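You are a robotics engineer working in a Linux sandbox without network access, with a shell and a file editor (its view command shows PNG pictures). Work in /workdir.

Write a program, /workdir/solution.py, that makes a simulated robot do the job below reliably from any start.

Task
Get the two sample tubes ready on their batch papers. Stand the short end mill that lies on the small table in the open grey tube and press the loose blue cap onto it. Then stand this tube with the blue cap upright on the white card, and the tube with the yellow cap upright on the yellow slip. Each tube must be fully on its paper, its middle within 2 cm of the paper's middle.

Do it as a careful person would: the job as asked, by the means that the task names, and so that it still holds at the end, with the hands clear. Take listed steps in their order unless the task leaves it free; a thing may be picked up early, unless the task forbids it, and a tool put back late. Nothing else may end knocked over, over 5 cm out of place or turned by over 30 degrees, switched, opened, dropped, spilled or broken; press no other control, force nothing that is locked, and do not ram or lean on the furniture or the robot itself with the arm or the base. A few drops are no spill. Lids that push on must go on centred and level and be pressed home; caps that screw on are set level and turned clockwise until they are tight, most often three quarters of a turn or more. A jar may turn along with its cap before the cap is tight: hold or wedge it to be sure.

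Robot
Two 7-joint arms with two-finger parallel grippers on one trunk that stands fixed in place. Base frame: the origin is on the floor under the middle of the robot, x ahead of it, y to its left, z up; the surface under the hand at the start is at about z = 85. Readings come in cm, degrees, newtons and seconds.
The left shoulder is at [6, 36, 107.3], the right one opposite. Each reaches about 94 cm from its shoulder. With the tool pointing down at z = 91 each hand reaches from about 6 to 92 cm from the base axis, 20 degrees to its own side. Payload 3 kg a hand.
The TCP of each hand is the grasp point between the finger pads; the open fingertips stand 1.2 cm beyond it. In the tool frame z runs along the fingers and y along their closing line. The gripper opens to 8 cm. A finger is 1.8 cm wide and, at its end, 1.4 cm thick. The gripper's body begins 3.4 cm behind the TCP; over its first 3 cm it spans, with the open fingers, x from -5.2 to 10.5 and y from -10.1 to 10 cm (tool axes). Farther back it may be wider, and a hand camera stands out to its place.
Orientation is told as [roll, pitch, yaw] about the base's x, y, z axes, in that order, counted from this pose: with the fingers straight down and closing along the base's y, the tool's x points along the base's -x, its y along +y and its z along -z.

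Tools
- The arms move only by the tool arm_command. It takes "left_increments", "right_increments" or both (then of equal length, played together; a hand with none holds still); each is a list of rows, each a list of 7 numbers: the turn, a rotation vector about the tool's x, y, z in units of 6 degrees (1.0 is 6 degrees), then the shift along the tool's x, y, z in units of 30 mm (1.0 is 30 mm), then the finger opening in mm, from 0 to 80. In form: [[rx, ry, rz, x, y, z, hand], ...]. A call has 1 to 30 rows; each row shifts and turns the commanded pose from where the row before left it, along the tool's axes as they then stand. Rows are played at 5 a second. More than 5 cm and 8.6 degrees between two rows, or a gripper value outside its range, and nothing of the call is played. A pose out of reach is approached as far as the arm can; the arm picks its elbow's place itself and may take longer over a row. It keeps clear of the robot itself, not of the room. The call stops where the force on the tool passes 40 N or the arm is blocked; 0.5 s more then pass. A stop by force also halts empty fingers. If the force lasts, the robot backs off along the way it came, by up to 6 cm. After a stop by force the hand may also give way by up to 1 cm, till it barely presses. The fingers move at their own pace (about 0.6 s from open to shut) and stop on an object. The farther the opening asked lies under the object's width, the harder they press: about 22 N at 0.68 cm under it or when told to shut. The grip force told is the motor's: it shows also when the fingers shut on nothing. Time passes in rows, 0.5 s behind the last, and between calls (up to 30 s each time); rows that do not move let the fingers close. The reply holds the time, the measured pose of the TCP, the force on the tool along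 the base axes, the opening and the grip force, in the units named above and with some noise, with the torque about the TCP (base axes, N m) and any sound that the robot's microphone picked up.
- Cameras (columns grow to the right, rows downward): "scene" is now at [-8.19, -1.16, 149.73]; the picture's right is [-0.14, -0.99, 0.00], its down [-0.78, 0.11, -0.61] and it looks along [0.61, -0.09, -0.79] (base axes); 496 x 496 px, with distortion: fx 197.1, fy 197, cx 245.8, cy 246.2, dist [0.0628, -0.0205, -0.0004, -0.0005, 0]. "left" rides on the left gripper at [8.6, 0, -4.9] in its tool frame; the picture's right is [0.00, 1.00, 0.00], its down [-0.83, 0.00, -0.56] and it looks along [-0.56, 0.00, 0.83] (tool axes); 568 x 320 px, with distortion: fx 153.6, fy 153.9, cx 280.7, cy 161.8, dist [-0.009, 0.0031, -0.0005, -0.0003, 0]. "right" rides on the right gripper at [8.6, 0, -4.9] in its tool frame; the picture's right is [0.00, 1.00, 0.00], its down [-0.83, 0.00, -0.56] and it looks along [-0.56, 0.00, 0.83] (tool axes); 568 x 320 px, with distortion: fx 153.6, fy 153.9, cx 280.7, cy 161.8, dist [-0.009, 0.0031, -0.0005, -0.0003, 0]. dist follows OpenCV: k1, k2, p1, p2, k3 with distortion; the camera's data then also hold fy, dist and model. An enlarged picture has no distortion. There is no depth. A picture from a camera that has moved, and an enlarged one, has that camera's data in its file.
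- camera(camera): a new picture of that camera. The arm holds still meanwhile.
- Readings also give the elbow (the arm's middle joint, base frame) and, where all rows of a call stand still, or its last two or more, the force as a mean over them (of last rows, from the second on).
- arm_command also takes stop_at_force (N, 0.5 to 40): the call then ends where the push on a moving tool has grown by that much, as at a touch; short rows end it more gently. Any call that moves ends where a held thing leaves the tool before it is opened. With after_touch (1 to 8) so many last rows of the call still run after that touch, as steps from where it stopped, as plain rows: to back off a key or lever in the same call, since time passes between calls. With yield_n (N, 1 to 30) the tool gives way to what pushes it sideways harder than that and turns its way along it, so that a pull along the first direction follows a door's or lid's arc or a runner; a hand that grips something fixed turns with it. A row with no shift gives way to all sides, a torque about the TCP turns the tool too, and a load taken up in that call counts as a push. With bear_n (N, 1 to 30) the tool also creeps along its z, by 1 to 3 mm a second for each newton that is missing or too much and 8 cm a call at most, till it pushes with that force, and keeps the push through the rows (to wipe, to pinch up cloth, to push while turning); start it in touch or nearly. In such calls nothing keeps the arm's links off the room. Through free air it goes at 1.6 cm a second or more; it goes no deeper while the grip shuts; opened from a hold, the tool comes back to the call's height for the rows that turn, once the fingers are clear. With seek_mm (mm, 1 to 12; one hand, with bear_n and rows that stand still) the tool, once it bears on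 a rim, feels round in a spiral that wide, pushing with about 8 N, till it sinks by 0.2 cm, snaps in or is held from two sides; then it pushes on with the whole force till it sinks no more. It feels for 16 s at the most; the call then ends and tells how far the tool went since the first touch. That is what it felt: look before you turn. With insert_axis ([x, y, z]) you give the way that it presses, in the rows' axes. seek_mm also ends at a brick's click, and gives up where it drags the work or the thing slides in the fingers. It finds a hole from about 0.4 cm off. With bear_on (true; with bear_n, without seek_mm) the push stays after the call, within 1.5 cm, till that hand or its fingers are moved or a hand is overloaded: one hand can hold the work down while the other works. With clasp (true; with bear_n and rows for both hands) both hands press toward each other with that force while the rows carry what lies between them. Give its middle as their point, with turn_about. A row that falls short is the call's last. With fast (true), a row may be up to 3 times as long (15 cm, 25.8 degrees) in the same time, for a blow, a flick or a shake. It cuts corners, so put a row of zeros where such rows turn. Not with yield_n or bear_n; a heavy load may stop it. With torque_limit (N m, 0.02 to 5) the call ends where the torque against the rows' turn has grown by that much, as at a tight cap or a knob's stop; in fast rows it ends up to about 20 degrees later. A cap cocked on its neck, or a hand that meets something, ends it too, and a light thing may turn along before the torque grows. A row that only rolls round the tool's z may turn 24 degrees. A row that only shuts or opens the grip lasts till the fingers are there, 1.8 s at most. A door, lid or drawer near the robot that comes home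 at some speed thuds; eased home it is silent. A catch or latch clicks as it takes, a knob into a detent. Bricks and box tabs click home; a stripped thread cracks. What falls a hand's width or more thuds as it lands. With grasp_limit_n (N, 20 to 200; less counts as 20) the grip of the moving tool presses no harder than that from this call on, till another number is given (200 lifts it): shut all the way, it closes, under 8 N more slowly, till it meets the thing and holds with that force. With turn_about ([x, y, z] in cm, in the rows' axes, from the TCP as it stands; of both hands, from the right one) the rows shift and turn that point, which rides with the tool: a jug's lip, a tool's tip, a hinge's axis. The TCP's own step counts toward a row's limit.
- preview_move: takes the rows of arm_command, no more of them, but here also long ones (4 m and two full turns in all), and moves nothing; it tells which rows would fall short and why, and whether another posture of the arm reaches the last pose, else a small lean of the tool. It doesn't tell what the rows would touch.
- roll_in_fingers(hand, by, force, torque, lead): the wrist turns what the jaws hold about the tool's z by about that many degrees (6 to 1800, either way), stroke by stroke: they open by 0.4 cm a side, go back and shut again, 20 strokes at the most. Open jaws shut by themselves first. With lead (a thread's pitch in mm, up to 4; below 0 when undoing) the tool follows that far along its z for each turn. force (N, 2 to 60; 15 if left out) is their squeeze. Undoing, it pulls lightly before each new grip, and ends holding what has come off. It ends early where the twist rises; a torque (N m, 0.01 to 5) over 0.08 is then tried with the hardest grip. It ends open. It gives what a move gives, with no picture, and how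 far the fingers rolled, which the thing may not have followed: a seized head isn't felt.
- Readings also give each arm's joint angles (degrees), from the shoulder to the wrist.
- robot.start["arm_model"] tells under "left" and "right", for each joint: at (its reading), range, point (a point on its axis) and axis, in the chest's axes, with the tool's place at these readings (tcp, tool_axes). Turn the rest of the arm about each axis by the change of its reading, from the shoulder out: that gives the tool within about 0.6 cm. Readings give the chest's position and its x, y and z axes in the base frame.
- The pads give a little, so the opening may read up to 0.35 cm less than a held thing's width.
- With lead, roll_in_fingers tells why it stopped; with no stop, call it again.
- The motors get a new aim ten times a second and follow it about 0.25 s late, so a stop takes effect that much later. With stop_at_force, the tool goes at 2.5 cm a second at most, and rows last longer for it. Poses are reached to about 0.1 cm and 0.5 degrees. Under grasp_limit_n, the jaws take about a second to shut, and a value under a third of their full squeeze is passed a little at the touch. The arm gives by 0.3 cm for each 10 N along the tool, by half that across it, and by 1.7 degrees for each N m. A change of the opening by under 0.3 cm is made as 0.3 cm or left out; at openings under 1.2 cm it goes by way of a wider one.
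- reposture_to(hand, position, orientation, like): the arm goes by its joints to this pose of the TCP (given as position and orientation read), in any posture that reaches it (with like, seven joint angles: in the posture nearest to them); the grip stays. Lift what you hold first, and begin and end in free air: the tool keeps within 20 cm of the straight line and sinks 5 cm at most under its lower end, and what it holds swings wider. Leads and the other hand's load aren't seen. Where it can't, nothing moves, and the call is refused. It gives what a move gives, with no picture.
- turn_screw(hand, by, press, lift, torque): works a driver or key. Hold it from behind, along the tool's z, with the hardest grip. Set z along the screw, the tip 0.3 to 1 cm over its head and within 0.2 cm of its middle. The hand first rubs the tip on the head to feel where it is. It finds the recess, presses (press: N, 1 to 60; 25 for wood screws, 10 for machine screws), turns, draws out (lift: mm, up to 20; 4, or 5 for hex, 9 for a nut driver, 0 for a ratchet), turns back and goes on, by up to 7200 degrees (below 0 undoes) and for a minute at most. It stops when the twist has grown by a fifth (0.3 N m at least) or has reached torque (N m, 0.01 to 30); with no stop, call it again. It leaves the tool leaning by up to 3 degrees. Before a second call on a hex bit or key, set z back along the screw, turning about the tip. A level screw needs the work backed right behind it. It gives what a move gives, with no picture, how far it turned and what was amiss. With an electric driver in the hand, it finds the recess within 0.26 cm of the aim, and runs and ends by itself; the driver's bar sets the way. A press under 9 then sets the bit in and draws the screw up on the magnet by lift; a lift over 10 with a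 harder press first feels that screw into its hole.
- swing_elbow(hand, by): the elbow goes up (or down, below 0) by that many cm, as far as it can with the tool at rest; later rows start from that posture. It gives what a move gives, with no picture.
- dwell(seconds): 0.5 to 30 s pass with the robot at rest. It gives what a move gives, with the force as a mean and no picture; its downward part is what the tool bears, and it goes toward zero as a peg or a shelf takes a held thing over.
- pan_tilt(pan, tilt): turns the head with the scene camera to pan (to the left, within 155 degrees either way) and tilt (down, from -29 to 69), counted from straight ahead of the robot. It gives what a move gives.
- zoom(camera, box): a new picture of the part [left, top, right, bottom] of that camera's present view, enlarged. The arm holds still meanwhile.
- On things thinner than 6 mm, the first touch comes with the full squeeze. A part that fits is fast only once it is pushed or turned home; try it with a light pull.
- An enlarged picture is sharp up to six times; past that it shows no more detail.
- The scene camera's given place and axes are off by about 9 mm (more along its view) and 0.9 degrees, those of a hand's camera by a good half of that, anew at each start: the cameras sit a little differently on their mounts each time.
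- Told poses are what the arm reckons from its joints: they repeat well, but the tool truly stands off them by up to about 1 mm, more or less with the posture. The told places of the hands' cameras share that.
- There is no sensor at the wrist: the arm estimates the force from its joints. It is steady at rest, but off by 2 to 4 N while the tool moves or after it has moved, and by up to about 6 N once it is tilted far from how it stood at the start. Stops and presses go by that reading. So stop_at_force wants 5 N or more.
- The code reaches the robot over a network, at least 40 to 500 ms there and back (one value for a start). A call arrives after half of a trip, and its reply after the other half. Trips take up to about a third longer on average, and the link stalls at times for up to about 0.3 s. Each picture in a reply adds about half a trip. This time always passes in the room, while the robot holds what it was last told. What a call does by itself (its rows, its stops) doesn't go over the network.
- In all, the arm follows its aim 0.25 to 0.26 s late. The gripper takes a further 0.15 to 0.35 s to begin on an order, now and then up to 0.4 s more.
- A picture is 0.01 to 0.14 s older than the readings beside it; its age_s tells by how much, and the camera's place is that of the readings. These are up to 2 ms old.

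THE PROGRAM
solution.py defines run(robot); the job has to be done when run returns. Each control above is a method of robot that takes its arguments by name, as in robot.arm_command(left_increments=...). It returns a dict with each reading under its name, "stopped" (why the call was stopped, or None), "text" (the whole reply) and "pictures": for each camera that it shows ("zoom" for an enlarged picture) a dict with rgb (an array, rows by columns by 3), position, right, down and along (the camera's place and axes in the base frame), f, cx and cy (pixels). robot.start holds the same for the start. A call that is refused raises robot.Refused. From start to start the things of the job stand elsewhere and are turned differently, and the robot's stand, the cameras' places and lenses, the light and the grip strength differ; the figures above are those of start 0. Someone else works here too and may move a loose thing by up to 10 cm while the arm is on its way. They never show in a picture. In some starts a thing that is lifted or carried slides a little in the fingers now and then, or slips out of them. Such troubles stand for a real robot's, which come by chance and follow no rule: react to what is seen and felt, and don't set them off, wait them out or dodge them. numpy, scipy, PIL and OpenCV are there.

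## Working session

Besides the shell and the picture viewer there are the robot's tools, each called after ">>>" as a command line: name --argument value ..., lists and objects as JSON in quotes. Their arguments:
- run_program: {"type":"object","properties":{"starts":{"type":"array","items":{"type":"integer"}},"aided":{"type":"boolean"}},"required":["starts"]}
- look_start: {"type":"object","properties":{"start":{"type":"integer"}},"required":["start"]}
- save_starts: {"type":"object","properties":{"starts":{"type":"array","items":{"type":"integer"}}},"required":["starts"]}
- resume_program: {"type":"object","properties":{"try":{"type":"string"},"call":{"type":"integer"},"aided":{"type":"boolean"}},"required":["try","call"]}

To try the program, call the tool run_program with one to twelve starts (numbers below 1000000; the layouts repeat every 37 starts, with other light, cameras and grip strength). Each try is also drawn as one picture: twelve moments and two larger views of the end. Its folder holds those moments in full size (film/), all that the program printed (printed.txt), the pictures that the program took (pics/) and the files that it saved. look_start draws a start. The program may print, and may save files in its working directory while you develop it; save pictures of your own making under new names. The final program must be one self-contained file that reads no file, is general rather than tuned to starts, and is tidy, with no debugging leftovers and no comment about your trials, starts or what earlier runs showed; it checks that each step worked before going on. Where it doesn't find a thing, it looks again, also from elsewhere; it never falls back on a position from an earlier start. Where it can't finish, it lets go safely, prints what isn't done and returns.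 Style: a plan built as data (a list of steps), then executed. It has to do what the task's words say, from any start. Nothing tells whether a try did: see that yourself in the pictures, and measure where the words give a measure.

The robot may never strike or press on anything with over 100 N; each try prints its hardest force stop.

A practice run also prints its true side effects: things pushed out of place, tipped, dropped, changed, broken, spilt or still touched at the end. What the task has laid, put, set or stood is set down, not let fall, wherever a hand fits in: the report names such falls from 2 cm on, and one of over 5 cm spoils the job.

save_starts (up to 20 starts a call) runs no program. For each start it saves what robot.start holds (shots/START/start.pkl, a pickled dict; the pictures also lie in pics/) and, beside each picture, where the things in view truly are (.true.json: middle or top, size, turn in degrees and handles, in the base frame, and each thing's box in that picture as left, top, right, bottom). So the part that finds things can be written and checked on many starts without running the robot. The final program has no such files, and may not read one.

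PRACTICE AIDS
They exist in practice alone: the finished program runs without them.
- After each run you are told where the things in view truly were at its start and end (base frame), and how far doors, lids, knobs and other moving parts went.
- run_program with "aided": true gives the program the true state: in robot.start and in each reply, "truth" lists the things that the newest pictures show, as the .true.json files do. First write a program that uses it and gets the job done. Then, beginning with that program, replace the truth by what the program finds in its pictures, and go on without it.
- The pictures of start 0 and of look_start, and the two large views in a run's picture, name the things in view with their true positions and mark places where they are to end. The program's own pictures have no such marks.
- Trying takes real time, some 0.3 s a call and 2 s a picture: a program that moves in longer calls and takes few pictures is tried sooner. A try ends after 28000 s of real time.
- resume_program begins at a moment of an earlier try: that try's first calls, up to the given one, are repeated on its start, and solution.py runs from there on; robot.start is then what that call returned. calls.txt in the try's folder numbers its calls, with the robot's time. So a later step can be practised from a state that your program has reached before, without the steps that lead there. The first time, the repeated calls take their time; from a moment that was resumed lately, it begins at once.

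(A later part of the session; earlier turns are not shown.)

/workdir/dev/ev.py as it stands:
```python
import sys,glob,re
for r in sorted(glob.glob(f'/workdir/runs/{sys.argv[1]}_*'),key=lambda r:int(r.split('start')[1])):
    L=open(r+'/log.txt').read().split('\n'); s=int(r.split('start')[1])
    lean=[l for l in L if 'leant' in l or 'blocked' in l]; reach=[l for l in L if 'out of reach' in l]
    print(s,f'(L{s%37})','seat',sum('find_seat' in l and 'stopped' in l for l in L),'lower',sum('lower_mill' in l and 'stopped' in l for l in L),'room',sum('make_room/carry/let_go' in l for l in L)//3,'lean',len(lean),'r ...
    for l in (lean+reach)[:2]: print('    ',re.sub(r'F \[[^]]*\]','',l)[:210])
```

>>> run_program --starts '[180,167,149,161,165,171,151,182,168,159,175,181]' --aided true

```text
start 180: the program ran to its end; ended at 498 s after 290 calls; force stops 0; side effects: none; picture: runs/028_start180/film.png
truly, at the start (base frame, cm): short sample mill middle [56.5, 7.0, 85.5], turned 90.0 degrees; tube top [55.7, -27.4, 85.4], turned 131.0 degrees; short tool tube middle [55.7, -27.4, 89.7], turned 131.0 degrees; batch card middle [68.0, -24.0, 85.0], turned 90.0 degrees; short tool tube middle [39.2, 30.9, 89.7], turned 133.0 degrees; spent batch slip middle [66.0, 20.0, 85.0], its own corners [[69.8, 13.7, 85.0], [69.8, 26.3, 85.0], [62.2, 26.3, 85.0], [62.2, 13.6, 85.0]], 100% lying open; rubber stamp middle [50.0, -27.0, 88.9], turned 90.0 degrees; tube cap middle [39.2, 30.9, 94.0], turned 133.0 degrees; ink pad middle [33.0, -22.0, 85.8], turned 90.0 degrees; tube cap middle [54.0, -14.0, 85.7], turned 90.0 degrees; sample cup middle [30.0, 0.0, 88.0], turned 90.0 degrees; bath concentrate bottle middle [36.0, -68.0, 91.7], turned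 90.0 degrees
truly, at the end (base frame, cm): short sample mill middle [67.9, -23.9, 89.9], turned 11.0 degrees; tube top [67.9, -23.9, 85.4], turned 131.0 degrees; short tool tube middle [67.9, -23.9, 89.7], turned 131.0 degrees; batch card middle [68.0, -24.0, 85.0], turned 90.0 degrees; short tool tube middle [66.2, 20.1, 89.7], turned 132.0 degrees; spent batch slip middle [66.0, 20.0, 85.0], its own corners [[69.8, 13.7, 85.0], [69.8, 26.4, 85.0], [62.2, 26.3, 85.0], [62.2, 13.6, 85.0]], 100% lying open; tube cap middle [66.2, 20.1, 94.0], turned 132.0 degrees; tube cap middle [67.9, -23.9, 94.1], turned 30.0 degrees; rubber stamp middle [50.0, -27.0, 88.9], turned 90.0 degrees; ink pad middle [33.0, -22.0, 85.8], turned 90.0 degrees
truly, parts that move: clamp switch turns from 0 (shut) to 60 (open) degrees: 0 at the start, 0 to 0 on the way, 0 at the end
setback: stopped in row 9 (left hand): the held thing left the tool; the commanded pose is now the measured on
all steps done

start 167: the program ran to its end; ended at 370 s after 242 calls; force stops 0; side effects: none; picture: runs/028_start167/film.png
truly, at the start (base frame, cm): short sample mill middle [61.5, -3.0, 85.5], turned 90.0 degrees; tube top [68.8, -24.3, 85.4], turned 126.0 degrees; short tool tube middle [68.8, -24.3, 89.7], turned 126.0 degrees; batch card middle [73.0, -34.0, 85.0], turned 90.0 degrees; short tool tube middle [44.4, -8.2, 89.7], turned -140.0 degrees; spent batch slip middle [71.0, 10.0, 85.0], its own corners [[74.8, 3.7, 85.0], [74.8, 16.3, 85.0], [67.2, 16.3, 85.0], [67.2, 3.6, 85.0]], 100% lying open; rubber stamp middle [55.0, -37.0, 88.9], turned 90.0 degrees; tube cap middle [59.0, -24.0, 85.7], turned 90.0 degrees; ink pad middle [38.0, -32.0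, 85.8], turned 90.0 degrees; tube cap middle [44.4, -8.2, 94.0], turned -140.0 degrees; sample cup middle [35.0, -10.0, 88.0], turned 90.0 degrees
truly, at the end (base frame, cm): short sample mill middle [73.2, -34.2, 89.9], turned 95.0 degrees; tube top [73.0, -34.0, 85.4], turned 126.0 degrees; short tool tube middle [73.0, -34.0, 89.7], turned 126.0 degrees; batch card middle [73.0, -34.0, 85.0], turned 90.0 degrees; short tool tube middle [71.2, 10.1, 89.7], turned -141.0 degrees; spent batch slip middle [71.0, 10.0, 85.0], its own corners [[74.8, 3.7, 85.0], [74.8, 16.3, 85.0], [67.2, 16.4, 85.0], [67.2, 3.7, 85.0]], 100% lying open; tube cap middle [71.2, 10.1, 94.0], turned -141.0 degrees; tube cap middle [73.0, -34.0, 94.1], turned 121.0 degrees; rubber stamp middle [55.0, -37.0, 88.9], turned 90.0 degrees; ink pad middle [38.0, -32.0, 85.8], turned 90.0 degrees
setback: the fingers did not close on the mill
all steps done

start 149: the program ran to its end; ended at 309 s after 241 calls; force stops 0; side effects: none; picture: runs/028_start149/film.png
truly, at the start (base frame, cm): short sample mill middle [56.5, -3.0, 85.5], turned 90.0 degrees; tube top [57.5, -17.6, 85.4], turned -2.0 degrees; short tool tube middle [57.5, -17.6, 89.7], turned -2.0 degrees; batch card middle [68.0, -34.0, 85.0], turned 90.0 degrees; short tool tube middle [38.4, 16.5, 89.7], turned -109.0 degrees; spent batch slip middle [66.0, 10.0, 85.0], its own corners [[69.8, 3.7, 85.0], [69.8, 16.4, 85.0], [62.2, 16.4, 85.0], [62.2, 3.7, 85.0]], 100% lying open; tube cap middle [38.4, 16.5, 94.0], turned -109.0 degrees; sample cup middle [30.0, -10.0, 88.0], turned 90.0 degrees; rubber stamp middle [50.0, -37.0, 88.9], turned 90.0 degrees; tube cap middle [54.0, -24.0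, 85.7], turned 90.0 degrees; ink pad middle [33.0, -32.0, 85.8], turned 90.0 degrees
truly, at the end (base frame, cm): short sample mill middle [67.7, -33.6, 89.9], turned -25.0 degrees; tube top [67.7, -33.7, 85.4], turned -7.0 degrees; short tool tube middle [67.7, -33.7, 89.7], turned -7.0 degrees; batch card middle [68.0, -34.0, 85.0], turned 90.0 degrees; short tool tube middle [65.7, 10.0, 89.7], turned -111.0 degrees; spent batch slip middle [66.0, 10.0, 85.0], its own corners [[69.8, 3.7, 85.0], [69.8, 16.4, 85.0], [62.2, 16.4, 85.0], [62.2, 3.7, 85.0]], 100% lying open; tube cap middle [65.7, 10.0, 94.0], turned -111.0 degrees; tube cap middle [67.7, -33.7, 94.1], turned 29.0 degrees; rubber stamp middle [50.0, -37.0, 88.9], turned 90.0 degrees; ink pad middle [33.0, -32.0, 85.8], turned 90.0 degrees
all steps done

start 161: the program ran to its end; ended at 453 s after 323 calls; force stops 0; side effects: none; picture: runs/028_start161/film.png
truly, at the start (base frame, cm): short sample mill middle [56.5, -3.0, 85.5], turned 90.0 degrees; tube top [36.5, -19.4, 85.4], turned 180.0 degrees; short tool tube middle [36.5, -19.4, 89.7], turned 180.0 degrees; batch card middle [68.0, -34.0, 85.0], turned 90.0 degrees; short tool tube middle [55.4, 0.4, 89.7], turned 12.0 degrees; spent batch slip middle [66.0, 10.0, 85.0], its own corners [[69.8, 3.7, 85.0], [69.8, 16.3, 85.0], [62.2, 16.3, 85.0], [62.2, 3.6, 85.0]], 100% lying open; tube cap middle [55.4, 0.4, 94.0], turned 12.0 degrees; rubber stamp middle [50.0, -37.0, 88.9], turned 90.0 degrees; tube cap middle [54.0, -24.0, 85.7], turned 90.0 degrees; ink pad middle [33.0, -32.0, 85.8], turned 90.0 degrees; sample cup middle [30.0, -10.0, 88.0], turned 90.0 degrees
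truly, at the end (base frame, cm): short sample mill middle [68.2, -33.9, 89.9], turned 19.0 degrees; tube top [68.0, -34.0, 85.4], turned 179.0 degrees; short tool tube middle [68.0, -34.0, 89.7], turned 179.0 degrees; batch card middle [68.0, -34.0, 85.0], turned 90.0 degrees; short tool tube middle [66.1, 9.8, 89.7], turned 12.0 degrees; spent batch slip middle [66.0, 10.0, 85.0], its own corners [[69.8, 3.7, 85.0], [69.8, 16.4, 85.0], [62.2, 16.4, 85.0], [62.2, 3.7, 85.0]], 100% lying open; tube cap middle [66.1, 9.8, 94.0], turned 12.0 degrees; tube cap middle [68.0, -34.0, 94.1], turned 30.0 degrees; rubber stamp middle [50.0, -37.0, 88.9], turned 90.0 degrees; ink pad middle [33.0, -32.0, 85.8], turned 90.0 degrees
setback: stopped in row 5 (left hand): the held thing left the tool; the commanded pose is now the measured on
all steps done

start 165: the program ran to its end; ended at 676 s after 442 calls; force stops 0; side effects: none; picture: runs/028_start165/film.png
truly, at the start (base frame, cm): short sample mill middle [56.5, -3.0, 85.5], turned 90.0 degrees; tube top [48.8, -19.5, 85.4], turned 121.0 degrees; short tool tube middle [48.8, -19.5, 89.7], turned 121.0 degrees; batch card middle [68.0, -34.0, 85.0], turned 90.0 degrees; short tool tube middle [53.7, 9.7, 89.7], turned 94.0 degrees; spent batch slip middle [66.0, 10.0, 85.0], its own corners [[69.8, 3.7, 85.0], [69.8, 16.4, 85.0], [62.2, 16.4, 85.0], [62.2, 3.7, 85.0]], 100% lying open; tube cap middle [53.7, 9.7, 94.0], turned 94.0 degrees; rubber stamp middle [50.0, -37.0, 88.9], turned 90.0 degrees; tube cap middle [54.0, -24.0, 85.7], turned 90.0 degrees; ink pad middle [33.0, -32.0, 85.8], turned 90.0 degrees; sample cup middle [30.0, -10.0, 88.0], turned 90.0 degrees
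truly, at the end (base frame, cm): short sample mill middle [68.2, -33.8, 89.9], turned -39.0 degrees; tube top [68.1, -33.9, 85.4], turned 121.0 degrees; short tool tube middle [68.1, -33.9, 89.7], turned 121.0 degrees; batch card middle [68.0, -34.0, 85.0], turned 90.0 degrees; short tool tube middle [66.0, 10.0, 89.7], turned 94.0 degrees; spent batch slip middle [66.0, 10.0, 85.0], its own corners [[69.8, 3.7, 85.0], [69.8, 16.4, 85.0], [62.2, 16.4, 85.0], [62.2, 3.7, 85.0]], 100% lying open; tube cap middle [66.0, 10.0, 94.0], turned 94.0 degrees; tube cap middle [68.1, -33.9, 94.1], turned 34.0 degrees; rubber stamp middle [50.0, -37.0, 88.9], turned 90.0 degrees; ink pad middle [33.0, -32.0, 85.8], turned 90.0 degrees
setback: the cap did not go over the rim
all steps done

start 171: the program ran to its end; ended at 347 s after 254 calls; force stops 0; side effects: none; picture: runs/028_start171/film.png
truly, at the start (base frame, cm): short sample mill middle [56.4, 2.0, 85.5], turned 90.0 degrees; tube top [48.2, -21.1, 85.4], turned -28.0 degrees; short tool tube middle [48.2, -21.1, 89.7], turned -28.0 degrees; batch card middle [68.0, -29.0, 85.0], turned 90.0 degrees; short tool tube middle [41.9, 26.0, 89.7], turned 133.0 degrees; spent batch slip middle [66.0, 15.0, 85.0], its own corners [[69.8, 8.7, 85.0], [69.8, 21.4, 85.0], [62.2, 21.4, 85.0], [62.2, 8.7, 85.0]], 100% lying open; rubber stamp middle [50.0, -32.0, 88.9], turned 90.0 degrees; tube cap middle [54.0, -19.0, 85.7], turned 90.0 degrees; tube cap middle [41.9, 26.0, 94.0], turned 133.0 degrees; ink pad middle [33.0, -27.0, 85.8], turned 90.0 degrees; sample cup middle [30.0, -5.0, 88.0], turned 90.0 degrees
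truly, at the end (base frame, cm): short sample mill middle [67.8, -29.0, 89.9], turned -16.0 degrees; tube top [68.0, -29.0, 85.4], turned -26.0 degrees; short tool tube middle [68.0, -29.0, 89.7], turned -26.0 degrees; batch card middle [68.0, -29.0, 85.0], turned 90.0 degrees; short tool tube middle [65.7, 14.9, 89.7], turned 134.0 degrees; spent batch slip middle [66.0, 15.0, 85.0], its own corners [[69.8, 8.7, 85.0], [69.8, 21.4, 85.0], [62.2, 21.4, 85.0], [62.2, 8.7, 85.0]], 100% lying open; tube cap middle [65.7, 14.9, 94.1], turned 134.0 degrees; tube cap middle [68.0, -29.0, 94.1], turned 31.0 degrees; rubber stamp middle [50.0, -32.0, 88.9], turned 90.0 degrees; ink pad middle [33.0, -27.0, 85.8], turned 90.0 degrees
all steps done

start 151: the program ran to its end; ended at 513 s after 294 calls; force stops 0; side effects: none; picture: runs/028_start151/film.png
truly, at the start (base frame, cm): short sample mill middle [53.5, -7.0, 85.5], turned -90.0 degrees; tube top [62.2, 15.3, 85.4], turned -100.0 degrees; short tool tube middle [62.2, 15.3, 89.7], turned -100.0 degrees; batch card middle [42.0, 24.0, 85.0], turned -90.0 degrees; short tool tube middle [72.2, -17.8, 89.7], turned -88.0 degrees; spent batch slip middle [44.0, -20.0, 85.0], its own corners [[40.2, -13.7, 85.0], [40.2, -26.4, 85.0], [47.8, -26.4, 85.0], [47.8, -13.7, 85.0]], 100% lying open; tube cap middle [72.2, -17.8, 94.0], turned -88.0 degrees; rubber stamp middle [60.0, 27.0, 88.9], turned -90.0 degrees; tube cap middle [56.0, 14.0, 85.7], turned -90.0 degrees; ink pad middle [77.0, 22.0, 85.8], turned -90.0 degrees; sample cup middle [80.0, 0.0, 88.0], turned -90.0 degrees; emergency stop middle [45.3, 62.0, 113.0], slid to -0.0 (shut 0.0, open 0.8); park key middle [47.7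, 66.0, 105.0], slid to -0.0 (shut 0.0, open 0.4); clamp switch middle [47.4, 66.5, 95.0], turned to 0.0 degrees (shut 0.0, open 60.0)
truly, at the end (base frame, cm): short sample mill middle [42.2, 23.9, 89.9], turned 89.0 degrees; tube top [42.1, 24.0, 85.4], turned -101.0 degrees; short tool tube middle [42.1, 24.0, 89.7], turned -101.0 degrees; batch card middle [42.0, 24.0, 85.0], turned -90.0 degrees; short tool tube middle [44.0, -19.9, 89.7], turned -88.0 degrees; spent batch slip middle [44.0, -20.0, 85.0], its own corners [[40.2, -13.7, 85.0], [40.2, -26.4, 85.0], [47.8, -26.4, 85.0], [47.8, -13.7, 85.0]], 100% lying open; tube cap middle [44.0, -19.9, 94.0], turned -88.0 degrees; tube cap middle [42.1, 24.0, 94.1], turned -102.0 degrees; rubber stamp middle [60.0, 27.0, 88.9], turned -90.0 degrees; emergency stop middle [45.3, 62.0, 113.0], slid to -0.0 (shut 0.0, open 0.8); ink pad middle [77.0, 22.0, 85.8], turned -90.0 degrees; park key middle [47.7, 66.0, 105.0], slid to -0.0 (shut 0.0, open 0.4)
truly, parts that move: emergency stop slides from 0 (shut) to 8 (open) mm: -0 at the start, -0 to -0 on the way, -0 at the end; park key slides from 0 (shut) to 4 (open) mm: -0 at the start, -0 to -0 on the way, -0 at the end; clamp switch turns from 0 (shut) to 60 (open) degrees: 0 at the start, 0 to 0 on the way, 0 at the end; reference key slides from 0 (shut) to 4 (open) mm: -0 at the start, -0 to -0 on the way, -0 at the end
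setback: the fingers did not close on the mill
all steps done

start 182: the program ran to its end; ended at 262 s after 195 calls; force stops 0; side effects: none; picture: runs/028_start182/film.png
truly, at the start (base frame, cm): short sample mill middle [48.5, -2.0, 85.5], turned -90.0 degrees; tube top [38.0, 14.5, 85.4], turned -15.0 degrees; short tool tube middle [38.0, 14.5, 89.7], turned -15.0 degrees; batch card middle [37.0, 29.0, 85.0], turned -90.0 degrees; short tool tube middle [67.6, -6.6, 89.7], turned -4.0 degrees; spent batch slip middle [39.0, -15.0, 85.0], its own corners [[35.2, -8.7, 85.0], [35.2, -21.4, 85.0], [42.8, -21.4, 85.0], [42.8, -8.7, 85.0]], 100% lying open; rubber stamp middle [55.0, 32.0, 88.9], turned -90.0 degrees; tube cap middle [67.6, -6.6, 94.0], turned -4.0 degrees; tube cap middle [51.0, 19.0, 85.7], turned -90.0 degrees; emergency stop middle [40.3, 67.0, 113.0], slid to -0.0 (shut 0.0, open 0.8); ink pad middle [72.0, 27.0, 85.8], turned -90.0 degrees; park key middle [42.7, 71.0, 105.0], slid to -0.0 (shut 0.0, open 0.4); clamp switch middle [42.4, 71.5, 95.0], turned to 0.0 degrees (shut 0.0, open 60.0); sample cup middle [75.0, 5.0, 88.0], turned -90.0 degrees; reference key middle [42.7, 77.5, 105.0], slid to -0.0 (shut 0.0, open 0.4)
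truly, at the end (base frame, cm): short sample mill middle [37.0, 29.0, 89.9], turned 179.0 degrees; tube top [36.9, 29.0, 85.4], turned -15.0 degrees; short tool tube middle [36.9, 29.0, 89.7], turned -15.0 degrees; batch card middle [37.0, 29.0, 85.0], turned -90.0 degrees; short tool tube middle [39.0, -15.0, 89.7], turned -4.0 degrees; spent batch slip middle [39.0, -15.0, 85.0], its own corners [[35.2, -8.6, 85.0], [35.2, -21.3, 85.0], [42.8, -21.3, 85.0], [42.8, -8.6, 85.0]], 100% lying open; tube cap middle [39.0, -15.0, 94.0], turned -4.0 degrees; tube cap middle [36.9, 29.0, 94.1], turned 0.0 degrees; rubber stamp middle [55.0, 32.0, 88.9], turned -90.0 degrees; ink pad middle [72.0, 27.0, 85.8], turned -90.0 degrees
truly, parts that move: emergency stop slides from 0 (shut) to 8 (open) mm: -0 at the start, -0 to -0 on the way, -0 at the end; park key slides from 0 (shut) to 4 (open) mm: -0 at the start, -0 to -0 on the way, -0 at the end; clamp switch turns from 0 (shut) to 60 (open) degrees: 0 at the start, 0 to 0 on the way, 0 at the end; reference key slides from 0 (shut) to 4 (open) mm: -0 at the start, -0 to -0 on the way, -0 at the end
all steps done

start 168: the program ran to its end; ended at 307 s after 215 calls; force stops 0; side effects: none; picture: runs/028_start168/film.png
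truly, at the start (base frame, cm): short sample mill middle [53.5, -7.0, 85.5], turned -90.0 degrees; tube top [72.9, -2.1, 85.4], turned 118.0 degrees; short tool tube middle [72.9, -2.1, 89.7], turned 118.0 degrees; batch card middle [42.0, 24.0, 85.0], turned -90.0 degrees; short tool tube middle [79.6, -33.2, 89.7], turned 132.0 degrees; spent batch slip middle [44.0, -20.0, 85.0], its own corners [[40.2, -13.7, 85.0], [40.2, -26.3, 85.0], [47.8, -26.3, 85.0], [47.8, -13.6, 85.0]], 100% lying open; rubber stamp middle [60.0, 27.0, 88.9], turned -90.0 degrees; tube cap middle [56.0, 14.0, 85.7], turned -90.0 degrees; ink pad middle [77.0, 22.0, 85.8], turned -90.0 degrees; tube cap middle [79.6, -33.2, 94.0], turned 132.0 degrees; sample cup middle [80.0, 0.0, 88.0], turned -90.0 degrees; park key middle [47.6, 66.0, 105.0], slid to -0.0 (shut 0.0, open 0.4); clamp switch middle [47.3, 66.5, 95.0], turned to 0.0 degrees (shut 0.0, open 60.0); bottle cap middle [74.0, 68.0, 98.0], turned -90.0 degrees
truly, at the end (base frame, cm): short sample mill middle [42.1, 23.9, 89.9], turned 167.0 degrees; tube top [42.0, 24.0, 85.4], turned 118.0 degrees; short tool tube middle [42.0, 24.0, 89.7], turned 118.0 degrees; batch card middle [42.0, 24.0, 85.0], turned -90.0 degrees; short tool tube middle [43.9, -19.9, 89.7], turned 132.0 degrees; spent batch slip middle [44.0, -20.0, 85.0], its own corners [[40.2, -13.6, 85.0], [40.2, -26.3, 85.0], [47.8, -26.3, 85.0], [47.8, -13.6, 85.0]], 100% lying open; tube cap middle [42.0, 24.0, 94.1], turned -90.0 degrees; tube cap middle [43.9, -19.9, 94.0], turned 132.0 degrees; rubber stamp middle [60.0, 27.0, 88.9], turned -90.0 degrees; emergency stop middle [45.3, 62.0, 113.0], slid to -0.0 (shut 0.0, open 0.8); ink pad middle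 [77.0, 22.0, 85.8], turned -90.0 degrees; park key middle [47.6, 66.0, 105.0], slid to -0.0 (shut 0.0, open 0.4)
truly, parts that move: park key slides from 0 (shut) to 4 (open) mm: -0 at the start, -0 to -0 on the way, -0 at the end; clamp switch turns from 0 (shut) to 60 (open) degrees: 0 at the start, 0 to 0 on the way, 0 at the end; emergency stop slides from 0 (shut) to 8 (open) mm: -0 at the start, -0 to -0 on the way, -0 at the end
all steps done

start 159: the program ran to its end; ended at 404 s after 299 calls; force stops 0; side effects: none; picture: runs/028_start159/film.png
truly, at the start (base frame, cm): short sample mill middle [61.4, 7.0, 85.5], turned 90.0 degrees; tube top [81.2, -13.1, 85.4], turned 38.0 degrees; short tool tube middle [81.2, -13.1, 89.7], turned 38.0 degrees; batch card middle [73.0, -24.0, 85.0], turned 90.0 degrees; short tool tube middle [41.1, 11.0, 89.7], turned -177.0 degrees; spent batch slip middle [71.0, 20.0, 85.0], its own corners [[74.8, 13.7, 85.0], [74.8, 26.4, 85.0], [67.2, 26.4, 85.0], [67.2, 13.7, 85.0]], 100% lying open; rubber stamp middle [55.0, -27.0, 88.9], turned 90.0 degrees; tube cap middle [59.0, -14.0, 85.7], turned 90.0 degrees; ink pad middle [38.0, -22.0, 85.8], turned 90.0 degrees; tube cap middle [41.1, 11.0, 94.0], turned -177.0 degrees; sample cup middle [35.0, 0.0, 88.0], turned 90.0 degrees
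truly, at the end (base frame, cm): short sample mill middle [73.1, -23.9, 89.9], turned -13.0 degrees; tube top [73.1, -24.0, 85.4], turned 39.0 degrees; short tool tube middle [73.1, -24.0, 89.7], turned 39.0 degrees; batch card middle [73.0, -24.0, 85.0], turned 90.0 degrees; short tool tube middle [71.0, 20.0, 89.7], turned -177.0 degrees; spent batch slip middle [71.0, 20.0, 85.0], its own corners [[74.8, 13.7, 85.0], [74.8, 26.4, 85.0], [67.2, 26.4, 85.0], [67.2, 13.7, 85.0]], 100% lying open; tube cap middle [71.0, 20.0, 94.0], turned -177.0 degrees; rubber stamp middle [55.0, -27.0, 88.9], turned 90.0 degrees; tube cap middle [73.1, -24.0, 94.1], turned 31.0 degrees; ink pad middle [38.0, -22.0, 85.8], turned 90.0 degrees
all steps done

start 175: the program ran to its end; ended at 324 s after 239 calls; force stops 0; side effects: none; picture: runs/028_start175/film.png
truly, at the start (base frame, cm): short sample mill middle [71.4, 2.0, 85.5], turned 90.0 degrees; tube top [68.2, 7.4, 85.4], turned 111.0 degrees; short tool tube middle [68.2, 7.4, 89.7], turned 111.0 degrees; batch card middle [83.0, -29.0, 85.0], turned 90.0 degrees; short tool tube middle [55.8, 15.6, 89.7], turned 175.0 degrees; spent batch slip middle [81.0, 15.0, 85.0], its own corners [[84.8, 8.7, 85.0], [84.8, 21.4, 85.0], [77.2, 21.4, 85.0], [77.2, 8.7, 85.0]], 100% lying open; tube cap middle [55.8, 15.6, 94.0], turned 175.0 degrees; rubber stamp middle [65.0, -32.0, 88.9], turned 90.0 degrees; ink pad middle [48.0, -27.0, 85.8], turned 90.0 degrees; tube cap middle [69.0, -19.0, 85.7], turned 90.0 degrees; sample cup middle [45.0, -5.0, 88.0], turned 90.0 degrees; bottle cap middle [51.0, -73.0, 98.0], turned 90.0 degrees
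truly, at the end (base frame, cm): short sample mill middle [83.0, -29.0, 89.9], turned -26.0 degrees; tube top [83.0, -29.0, 85.4], turned 111.0 degrees; short tool tube middle [83.0, -29.0, 89.7], turned 111.0 degrees; batch card middle [83.0, -29.0, 85.0], turned 90.0 degrees; short tool tube middle [81.0, 15.1, 89.7], turned 175.0 degrees; spent batch slip middle [81.0, 15.0, 85.0], its own corners [[84.8, 8.7, 85.0], [84.8, 21.4, 85.0], [77.2, 21.4, 85.0], [77.2, 8.7, 85.0]], 100% lying open; rubber stamp middle [65.0, -32.0, 88.9], turned 90.0 degrees; ink pad middle [48.0, -27.0, 85.8], turned 90.0 degrees; tube cap middle [81.0, 15.1, 94.0], turned 175.0 degrees; tube cap middle [83.0, -29.0, 94.1], turned 120.0 degrees; sample cup middle [45.0, -5.0, 88.0], turned 90.0 degrees; bottle cap middle [51.0, -73.0, 98.0], turned 90.0 degrees
truly, parts that move: park key slides from 0 (shut) to 4 (open) mm: -0 at the start, -0 to -0 on the way, -0 at the end
all steps done

start 181: the program ran to its end; ended at 335 s after 245 calls; force stops 0; side effects: none; picture: runs/028_start181/film.png
truly, at the start (base frame, cm): short sample mill middle [66.4, 7.0, 85.5], turned 90.0 degrees; tube top [70.5, -26.5, 85.4], turned -130.0 degrees; short tool tube middle [70.5, -26.5, 89.7], turned -130.0 degrees; batch card middle [78.0, -24.0, 85.0], turned 90.0 degrees; short tool tube middle [58.6, 22.2, 89.7], turned 64.0 degrees; spent batch slip middle [76.0, 20.0, 85.0], its own corners [[79.8, 13.7, 85.0], [79.8, 26.4, 85.0], [72.2, 26.4, 85.0], [72.2, 13.7, 85.0]], 100% lying open; tube cap middle [58.6, 22.2, 94.0], turned 64.0 degrees; sample cup middle [40.0, 0.0, 88.0], turned 90.0 degrees; ink pad middle [43.0, -22.0, 85.8], turned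 90.0 degrees; rubber stamp middle [60.0, -27.0, 88.9], turned 90.0 degrees; tube cap middle [64.0, -14.0, 85.7], turned 90.0 degrees; bottle cap middle [46.0, -68.0, 98.0], turned 90.0 degrees
truly, at the end (base frame, cm): short sample mill middle [78.1, -23.9, 89.9], turned -28.0 degrees; tube top [78.0, -24.0, 85.4], turned -131.0 degrees; short tool tube middle [78.0, -24.0, 89.7], turned -131.0 degrees; batch card middle [78.0, -24.0, 85.0], turned 90.0 degrees; short tool tube middle [76.0, 20.1, 89.7], turned 63.0 degrees; spent batch slip middle [76.0, 20.0, 85.0], its own corners [[79.8, 13.7, 85.0], [79.8, 26.4, 85.0], [72.2, 26.4, 85.0], [72.2, 13.7, 85.0]], 100% lying open; rubber stamp middle [60.0, -27.0, 88.9], turned 90.0 degrees; tube cap middle [76.0, 20.1, 94.0], turned 63.0 degrees; tube cap middle [78.0, -24.0, 94.1], turned 44.0 degrees; ink pad middle [43.0, -22.0, 85.8], turned 90.0 degrees; sample cup middle [40.0, 0.0, 88.0], turned 90.0 degrees
all steps done
```

```bash
cd /workdir && python3 dev/ev.py 028; ls runs | tail -20; wc -l src/*.py
```

```text
149 (L1) seat 0 lower 0 room 1 lean 0 reach 0 prev 0 hard [] snap 1
151 (L3) seat 2 lower 0 room 2 lean 0 reach 0 prev 0 hard [] snap 1
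159 (L11) seat 19 lower 0 room 1 lean 0 reach 0 prev 0 hard [] snap 1
161 (L13) seat 0 lower 0 room 2 lean 0 reach 0 prev 0 hard [] snap 1
165 (L17) seat 45 lower 0 room 2 lean 0 reach 0 prev 0 hard [] snap 1
167 (L19) seat 0 lower 0 room 0 lean 0 reach 0 prev 0 hard [] snap 1
168 (L20) seat 4 lower 0 room 0 lean 0 reach 0 prev 0 hard [] snap 1
171 (L23) seat 4 lower 0 room 1 lean 0 reach 0 prev 0 hard [] snap 1
175 (L27) seat 1 lower 0 room 1 lean 0 reach 0 prev 0 hard [] snap 1
180 (L32) seat 1 lower 0 room 1 lean 0 reach 0 prev 0 hard [] snap 1
181 (L33) seat 0 lower 0 room 1 lean 0 reach 0 prev 0 hard [] snap 1
182 (L34) seat 0 lower 0 room 0 lean 0 reach 0 prev 0 hard [] snap 1
027_start114
027_start25
027_start27
027_start32
027_start33
027_start35
027_start80
027_start92
028_start149
028_start151
028_start159
028_start161
028_start165
028_start167
028_start168
028_start171
028_start175
028_start180
028_start181
028_start182
  145 src/a_base.py
  113 src/b_arms.py
   68 src/c_vision.py
  194 src/c_vision2.py
  181 src/c_vision3.py
  251 src/d_plan.py
  425 src/e_job.py
 1377 total
```

```bash
cd /workdir && cat src/e_job.py
```

```text
# ---------------------------------------------------------------- the work

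THINGS = (*PAPERS, "pad", "stamp", "cup", "yellow", "tube", "cap", "mill")
GRIP_WIDTH = {"mill": (0.6, 1.15), "cap": (2.85, 3.45), "tube": (2.4, 3.35), "yellow": (2.4, 3.35)}
SURVEY_POSTS = ((0, 28, 90), (-10, 24, 60), (6, 24, 120))
CAP_TRIES = sorted(((0.09 * (a + b / 2), 0.078 * b) for a, b in product(range(-5, 6), repeat=2)),
                   key=lambda miss: np.hypot(miss[0], 1.2 * miss[1]))[:45]


@dataclass
class Load:
    """A thing in a hand: how it sits there, where it was taken, and the hand's path since then."""
    hand: str
    name: str
    hold: Hold
    origin: np.ndarray
    path: list


class Job:
    """What is known of the table, and the skills that change it."""

    def __init__(self, robot):
        self.arms, self.eyes = Arms(robot), Eyes(robot)
        self.things = {}
        self.mouth = None
        self.pressed = self.calibrated = False
        self.load = None
        self.cap_yaw = 0.0
        self.spots_tried = []
        self.setbacks = 0  # since the last move that worked; they vary where the hands look from and how they grip

    # ---- looking

    def view(self, camera, points):
        return self.eyes.view(camera, points, self.arms.reply)

    def shape(self, name):
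        return "capped" if name == "tube" and self.mouth == "cap" else name

    def least_support(self):
        """How much of a thing's outline must show; less where that was doubted before, as it may be half hidden."""
        return max(0.38 - 0.03 * self.setbacks, 0.24)

    def least_match(self):
        return self.least_support() - 0.06

    def table_views(self):
        """Each hand and the head look at each half of the table."""
        (x, y), margin = (self.things["table"][:2], 2) if self.calibrated else ((55, 0), 11)
        ahead, out, turn = SURVEY_POSTS[self.setbacks % len(SURVEY_POSTS)]
        self.arms.travel({hand: pose_of(min(x, 57) + ahead, y + side * out, TABLE + 32, -side * turn)
                          for hand, side in SIDE.items()})
        views = []
        for hand, side in SIDE.items():
            reach = TABLE_DEPTH / 2 + margin, TABLE_WIDTH / 2 + margin
            spans = (x - reach[0], x + reach[0]), (y - 7 * side, y + reach[1] * side), (TABLE, RIM)
            half = np.array(list(product(*spans)))
            views += [self.view(hand, half), self.view("scene", half)]
        return views

    def require(self, *names):
        for name in names:
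            if name not in self.things:
                raise Setback(f"the {name} is nowhere to be seen")

    def calibrate(self):
        """Each hand looks at a paper from several sides, which tells how the cameras sit."""
        views = self.table_views()
        self.things = find_things([view for view in views if view.camera in SIDE], PAPERS, self.least_match())
        self.require(*PAPERS)
        papers = dict(zip(SIDE, sorted(PAPERS, key=lambda name: -self.things[name][1])))
        for twist, height in ((-150, 20), (-60, 14), (30, 20)):
            self.arms.travel({hand: pose_of(*self.things[name][:2], TABLE + height, SIDE[hand] * twist)
                              for hand, name in papers.items()})
            views += [self.view(hand, extent(name, self.things[name], 2.5)) for hand, name in papers.items()]
        mounts = self.eyes.mounts
        if not fit_mounts(views, self.things, mounts) and self.setbacks < 2:
            mounts.update(dict.fromkeys(mounts, np.zeros(6)))
            raise Setback("the views of the papers don't agree")
        self.calibrated = True

    def survey(self):
        """Finds all that is on the table, and what the grey tube holds."""
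        if not self.calibrated:
            self.calibrate()
        views = self.table_views()
        self.things = things = find_things(views, THINGS, self.least_match())
        self.require(*PAPERS, "yellow", "tube")
        mouth = content(views, things["tube"])
        loose = {None: ("mill", "cap"), "mill": ("cap",), "cap": ()}[mouth]
        self.require(*loose)
        self.mouth, self.pressed = mouth, self.pressed and mouth == "cap"
        for name in {"mill", "cap"}.difference(loose):
            things.pop(name, None)
        for name in things.keys() & PARTS.keys() - {"cap"}:
            things[name], _ = fit_pose(views, self.shape(name), things[name], on_table(name, things[name], 1.0))
        if "cap" in things:
            things["cap"] = resting_cap(views, things["cap"], self.cap_yaw)
        if "mill" in things:
            things["mill"] = flutes_on_top(views, things["mill"])
            things["mill"] = handiest_end(things)

    def examine(self, name, *cameras, reach=1.2):
        """Measures from close by where a thing is, and makes sure that it hasn't been moved."""
        shape, expected = self.shape(name), self.things[name]
        views = [self.view(camera, extent(shape, expected, reach + 0.3)) for camera in cameras]
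        pose, support = fit_pose(views, shape, expected, on_table(shape, expected, reach))
        if support < self.least_support() or apart(pose, expected) > reach:
            raise Setback(f"the {name} is not where it was")
        self.things[name] = pose
        return views

    def examine_from_two_sides(self, name, hand, pose):
        """A quarter turn between two looks shows the error that turns with the camera, and removes it."""
        turned = shifted(pose, yaw=90 * SIDE[hand] * (-1 if SIDE[hand] * pose[3] > -30 else 1))
        views, places = [], []
        for post in (turned, pose):
            self.arms.travel({hand: post})
            views += self.examine(name, hand)
            places.append(self.things[name][:2])
        first, second = (view.carrier[:2, :2] for view in views)
        self.things[name][:2] -= second @ np.linalg.solve(second - first, places[1] - places[0])
        return views

    def examine_mill(self, hand):
        """Its outline hardly shows a shift along the mill, so its whole length is looked for first."""
        mill = self.things["mill"]
        overview = Overview([self.view(hand, extent("mill", mill, 4.0))])
        found, match = overview.find("mill", np.linalg.norm(CELLS - mill[:2], axis=-1) < 5)
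        if match < 0.3 or apart(found, mill) > 1.5:
            raise Setback("the mill is not where it was")
        mill[:2] = found[:2]
        self.examine("mill", hand, reach=0.7)

    def is_holding(self):
        least, most = GRIP_WIDTH[self.load.name]
        return least < self.arms.width(self.load.hand) < most

    def check_hold(self, *other_cameras):
        """Measures how the load sits in the fingers now."""
        load = self.load
        shape, tool = self.shape(load.name), self.arms.measured(load.hand)
        expected = load.hold.thing(tool)
        views = [self.view(camera, extent(shape, expected, 2.0)) for camera in (load.hand, *other_cameras)]
        pose, support = fit_held(views, shape, tool, expected)
        if support < self.least_support() or not self.is_holding():
            raise Setback(f"the {load.name} doesn't sit well in the fingers")
        seen = Hold.between(tool, pose)
        load.hold = seen if load.name == "mill" else load.hold.corrected_by(seen)
        return load.hold

    # ---- taking and letting go

    def choose(self, ways):
        """One of the best ways that its arm can follow, with the other arm out of the way."""
        ways = best_first(way for hand in SIDE for way in [w for w in ways if w.hand == hand][:4])
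        first = self.setbacks // 2 % max(len(ways), 1)
        for way in ways[first:] + ways[:first]:
            self.arms.travel({OTHER[way.hand]: RESTING[OTHER[way.hand]]})
            path = [*self.arms.route(way.hand, way.grasp), *lead_up(self.things, way)]
            if self.arms.can_follow(way.hand, [*path, at_height(way.release, HIGH), way.release]):
                return way
        return None

    def take(self, way, name):
        """Looks at the thing from above, grips it and lifts it a little."""
        hand, arms = way.hand, self.arms
        above = at_height(way.grasp, CLEAR)
        if name == "cap" and not self.things[name][4]:
            self.examine_from_two_sides(name, hand, above)
        elif name == "mill":
            arms.travel({hand: above})
            self.examine_mill(hand)
        else:
            arms.travel({hand: above})
            self.examine(name, hand)
        arms.opening[hand] = OPENING[name]
        grasp = self.grasp_now(way, name)
        arms.move(hand, at_height(grasp, CLEAR))
        if arms.feel(hand, shifted(grasp, z=1.0)):
            raise Setback(f"the fingers met something on their way to the {name}")
        if name in TUBES:
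            self.examine(name, hand, reach=0.7)
            grasp = self.grasp_now(way, name)
        else:
            grasp = self.just_over_table(hand, grasp)
        arms.move(hand, grasp, step=0.5)
        arms.grip(hand, 0.0)
        off_aim = [1, 0, 0] * (axes(grasp).T @ (grasp - arms.measured(hand))[:3])
        self.load = Load(hand, name, Hold(way.hold.offset + off_aim, way.hold.pitch), self.things[name], [])
        if not self.is_holding():
            raise Setback(f"the fingers did not close on the {name}")
        self.bring(shifted(grasp, z=LIFT), step=0.4)

    def grasp_now(self, way, name):
        thing = self.things[name]
        return way.hold.tool(thing, way.grasp[3] + (wrapped(thing[3] - way.grasp[3]) if lies(thing) else 0))

    def just_over_table(self, hand, grasp):
        """Feels for the table with the fingertips, to grip a low thing as deep as can be."""
        self.arms.move(hand, shifted(grasp, z=0.4), step=0.4)
        if not self.arms.feel(hand, shifted(grasp, z=-0.8), force=5.0, step=0.07):
            raise Setback("the fingers did not find the table")
        return at_height(grasp, self.arms.measured(hand)[2] + TIP_GAP)

    def bring(self, *path, step=2.5):
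        self.arms.move(self.load.hand, *path, step=step)
        self.load.path.extend(path)

    def let_go(self):
        """A tube may hang on the pads by its cap, so they part a little and sink before they open."""
        load, self.load, arms = self.load, None, self.arms
        if load.name in TUBES:
            arms.grip(load.hand, min(arms.width(load.hand) + 0.45, 8.0))
            arms.feel(load.hand, shifted(arms.pose[load.hand], z=-0.3), step=0.15)
        arms.grip(load.hand, max(OPENING[load.name], min(arms.width(load.hand) + 1.0, 8.0)))

    def put_back(self):
        """Sets the load down where it was taken or, if the way there is barred, where the hand is."""
        load, arms = self.load, self.arms
        if load.path:
            home = load.hold.tool(load.origin, load.path[0][3])
            with suppress(Setback):
                if self.is_holding():
                    pace = 0.7 if load.name in TUBES else 2.5
                    arms.move(load.hand, *reversed(load.path), shifted(home, z=LIFT), step=pace)
            if self.is_holding():
                lowest = min(home[2], load.path[0][2] - LIFT) - 0.3
                arms.feel(load.hand, at_height(arms.pose[load.hand], lowest), step=0.3)
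        self.let_go()

    def withdraw(self, hand):
        here = self.arms.pose[hand]
        if here[4] > 45:
            self.arms.move(hand, at_height(here, HIGH), step=2.0)
            self.arms.travel({hand: facing_down(hand, at_height(here, HIGH + 1))})
        elif here[2] < CLEAR - 0.5:
            self.arms.move(hand, at_height(here, CLEAR), step=2.0)
        self.arms.opening[hand] = 8.0

    def stand_back(self):
        if self.load:
            self.put_back()
        for hand in SIDE:
            self.withdraw(hand)

    # ---- the steps

    def carry(self, name, spot, paper=None):
        """Takes a thing to a spot, low over the table, and sets it down there."""
        way = self.choose(carry_ways(self.things, name, spot))
        if not way:
            raise Setback(f"no arm can carry the {name}")
        hand, arms, yaw = way.hand, self.arms, way.grasp[3]
        self.take(way, name)
        hold, goal = self.check_hold(), moved_to(self.things[name], spot)
        start, end = (hold.tool(shifted(pose, z=LIFT), yaw) for pose in (self.things[name], goal))
        self.bring(start, *low_path(self.things, name, hold, start, end), step=0.7)
        if paper:
            self.examine(paper, hand)
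            goal[:2] = self.things[paper][:2]
        down = self.check_hold().tool(goal, yaw)
        self.bring(shifted(down, z=LIFT), step=0.5)
        if not arms.feel(hand, at_height(down, min(down[2], way.release[2]) - 1.0), force=6.0, step=0.25):
            raise Setback(f"the {name} did not meet the table")
        self.let_go()
        self.things[name] = goal
        self.examine(name, hand)
        arms.move(hand, shifted(arms.pose[hand], *(self.things[name] - goal)[:2]), step=0.5)
        self.withdraw(hand)

    def make_room(self):
        if len(self.spots_tried) > 5:
            raise Setback("setting things aside makes no room for the hands")
        name, spot = room_making_move(self.things, self.spots_tried)
        self.carry(name, spot)
        self.spots_tried.append(spot)

    def fill(self):
        way = not hindrances(self.things) and self.choose(fill_ways(self.things))
        if not way:
            return self.make_room()
        self.take(way, "mill")
        self.bring(*lead_up(self.things, way))
        if not any(self.lower_mill(way.release[3], miss) for miss in (0.0, 0.0, -0.45, 0.45)):
            raise Setback("the mill did not go into the tube")
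        self.let_go()
        self.withdraw(way.hand)

    def lower_mill(self, yaw, miss):
        """Leads the hanging mill's foot through the tube's mouth and on down; tells whether it went in."""
        hand, arms = self.load.hand, self.arms
        hold = self.check_hold("scene")
        lean = min(0.0, 90 + hold.pitch)  # tipped any further, the wrist would come down on the table
        above = at_height(hold.tool(shifted(self.things["tube"], pitch=lean), yaw), HIGH)
        self.bring(above)
        self.examine("tube", hand, "scene")
        mill = pose_of(*self.things["tube"][:2], RIM + MILL_LENGTH / 2, yaw, lean)
        entry = shifted(hold.tool(mill, yaw), *axes(mill)[:2] @ [miss, 0, -MILL_LENGTH / 2])
        arms.move(hand, shifted(entry, z=0.8), step=1.0)
        if not arms.feel(hand, shifted(entry, z=-1.2), force=6.0, step=0.3):
            arms.feel(hand, at_height(hold.tool(mill, yaw), RIM + 1.1))
        if arms.measured(hand)[2] < RIM + 2.5:
            return True
        arms.move(hand, at_height(arms.pose[hand], HIGH), step=1.0)
        return False

    def close_tube(self):
        if self.mouth == "cap":
            return self.press_cap()
        has_fallen_over = self.things["cap"][4] != 0
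        way = self.choose(turning_ways(self.things) if has_fallen_over else cap_ways(self.things))
        if not way:
            return self.make_room()
        return self.turn_cap(way) if has_fallen_over else self.put_cap_on(way)

    def turn_cap(self, way):
        self.take(way, "cap")
        release = moved_to(way.release, self.arms.pose[way.hand])
        self.bring(shifted(self.arms.pose[way.hand], z=1.2), shifted(release, z=2.5), shifted(release, z=1.0))
        self.arms.feel(way.hand, shifted(release, z=-0.5), force=5.0, step=0.15)
        self.cap_yaw = release[3]
        self.let_go()
        self.withdraw(way.hand)

    def put_cap_on(self, way):
        hand, above = way.hand, shifted(way.release, z=4.5)
        self.take(way, "cap")
        self.bring(at_height(self.arms.pose[hand], above[2]), above)
        if content(self.examine_from_two_sides("tube", hand, above), self.things["tube"]) != "mill":
            raise Setback("the mill is not in the tube")
        seat = self.find_seat(hand, self.check_hold().tool(shifted(self.things["tube"], z=CAP_ON_TUBE), above[3]))
        self.pressed = self.press(hand, seat)
        self.let_go()
        self.withdraw(hand)

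    def find_seat(self, hand, seat):
        """Lowers the cap gently at places round the seat till it slides over the rim."""
        for miss in CAP_TRIES:
            aim = shifted(seat, *axes(seat)[:2, :2] @ miss)
            self.arms.move(hand, shifted(aim, z=2.1), step=1.0)
            self.arms.move(hand, shifted(aim, z=1.6), step=0.3)  # the force reading jumps where the arm turns back
            if not self.arms.feel(hand, shifted(aim, z=0.45), force=5.0, step=0.12):
                return aim
        raise Setback("the cap did not go over the rim")

    def press(self, hand, seat):
        """Presses down harder and harder; tells whether the cap snapped home."""
        snapped, unloaded = False, self.arms.push(hand)
        for depth in np.arange(0.2, 2.0, 0.2):
            self.arms.move(hand, shifted(seat, z=-depth), step=0.2)
            snapped = "snap" in self.arms.reply["text"]
            if snapped or self.arms.push(hand) - unloaded > 28:
                break
        self.arms.move(hand, at_height(seat, self.arms.measured(hand)[2]), step=0.2)
        return snapped

    def press_cap(self):
        """Presses with the shut fingertips on a cap that sits on the tube but wasn't heard to snap."""
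        seat = at_height(self.things["tube"], RIM + CAP_ROOF + FINGERTIP)
        poses = [(hand, shifted(seat, yaw=yaw)) for hand in SIDE for yaw in (-90, -45, 0, 45, 90)]
        hand, seat = min(poses, key=lambda option: strain(*option))
        self.arms.travel({OTHER[hand]: RESTING[OTHER[hand]]})
        self.examine_from_two_sides("tube", hand, shifted(seat, z=4.0))
        seat[:2] = self.things["tube"][:2]
        self.arms.grip(hand, 0.0)
        self.arms.move(hand, shifted(seat, z=2.0), step=1.0)
        self.arms.feel(hand, shifted(seat, z=-0.5), force=5.0, step=0.12)
        self.pressed = self.press(hand, self.arms.measured(hand)) or self.arms.measured(hand)[2] < seat[2] + 0.15
        self.withdraw(hand)

    def deliver(self, name, paper):
        self.carry(*delivery_move(self.things, name, paper))

    def is_filled(self):
        return self.mouth is not None

    def is_capped(self):
        return self.pressed

    def stands_on(self, name, paper):
        return apart(self.things[name], self.things[paper]) < 1.2


# ---------------------------------------------------------------- the plan

@dataclass
class Step:
    aim: str
    is_done: Callable
    advance: Callable


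def build_plan(job):
    return [
        Step("stand the end mill in the grey tube", job.is_filled, job.fill),
        Step("press the blue cap onto the grey tube", job.is_capped, job.close_tube),
        Step("stand the blue-capped tube on the white card",
             partial(job.stands_on, "tube", "card"), partial(job.deliver, "tube", "card")),
        Step("stand the yellow-capped tube on the yellow slip",
             partial(job.stands_on, "yellow", "slip"), partial(job.deliver, "yellow", "slip")),
    ]


def run(robot):
    """Surveys the table before each move and works on the first step that it doesn't show as done."""
    job = Job(robot)
    plan = build_plan(job)
    pending = plan
    for rounds_left in reversed(range(40)):
        try:
            job.stand_back()
            job.survey()
            pending = [step for step in plan if not step.is_done()]
            if not pending or rounds_left < 3 or job.setbacks > 9:
                break
            pending[0].advance()
            job.setbacks = 0
        except (Setback, robot.Refused, ValueError, cv2.error) as trouble:
            print(f"setback: {trouble}")
            job.setbacks += 1
            if job.setbacks > 12:
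                break
    print("not done: " + "; ".join(step.aim for step in pending) if pending else "all steps done")
```

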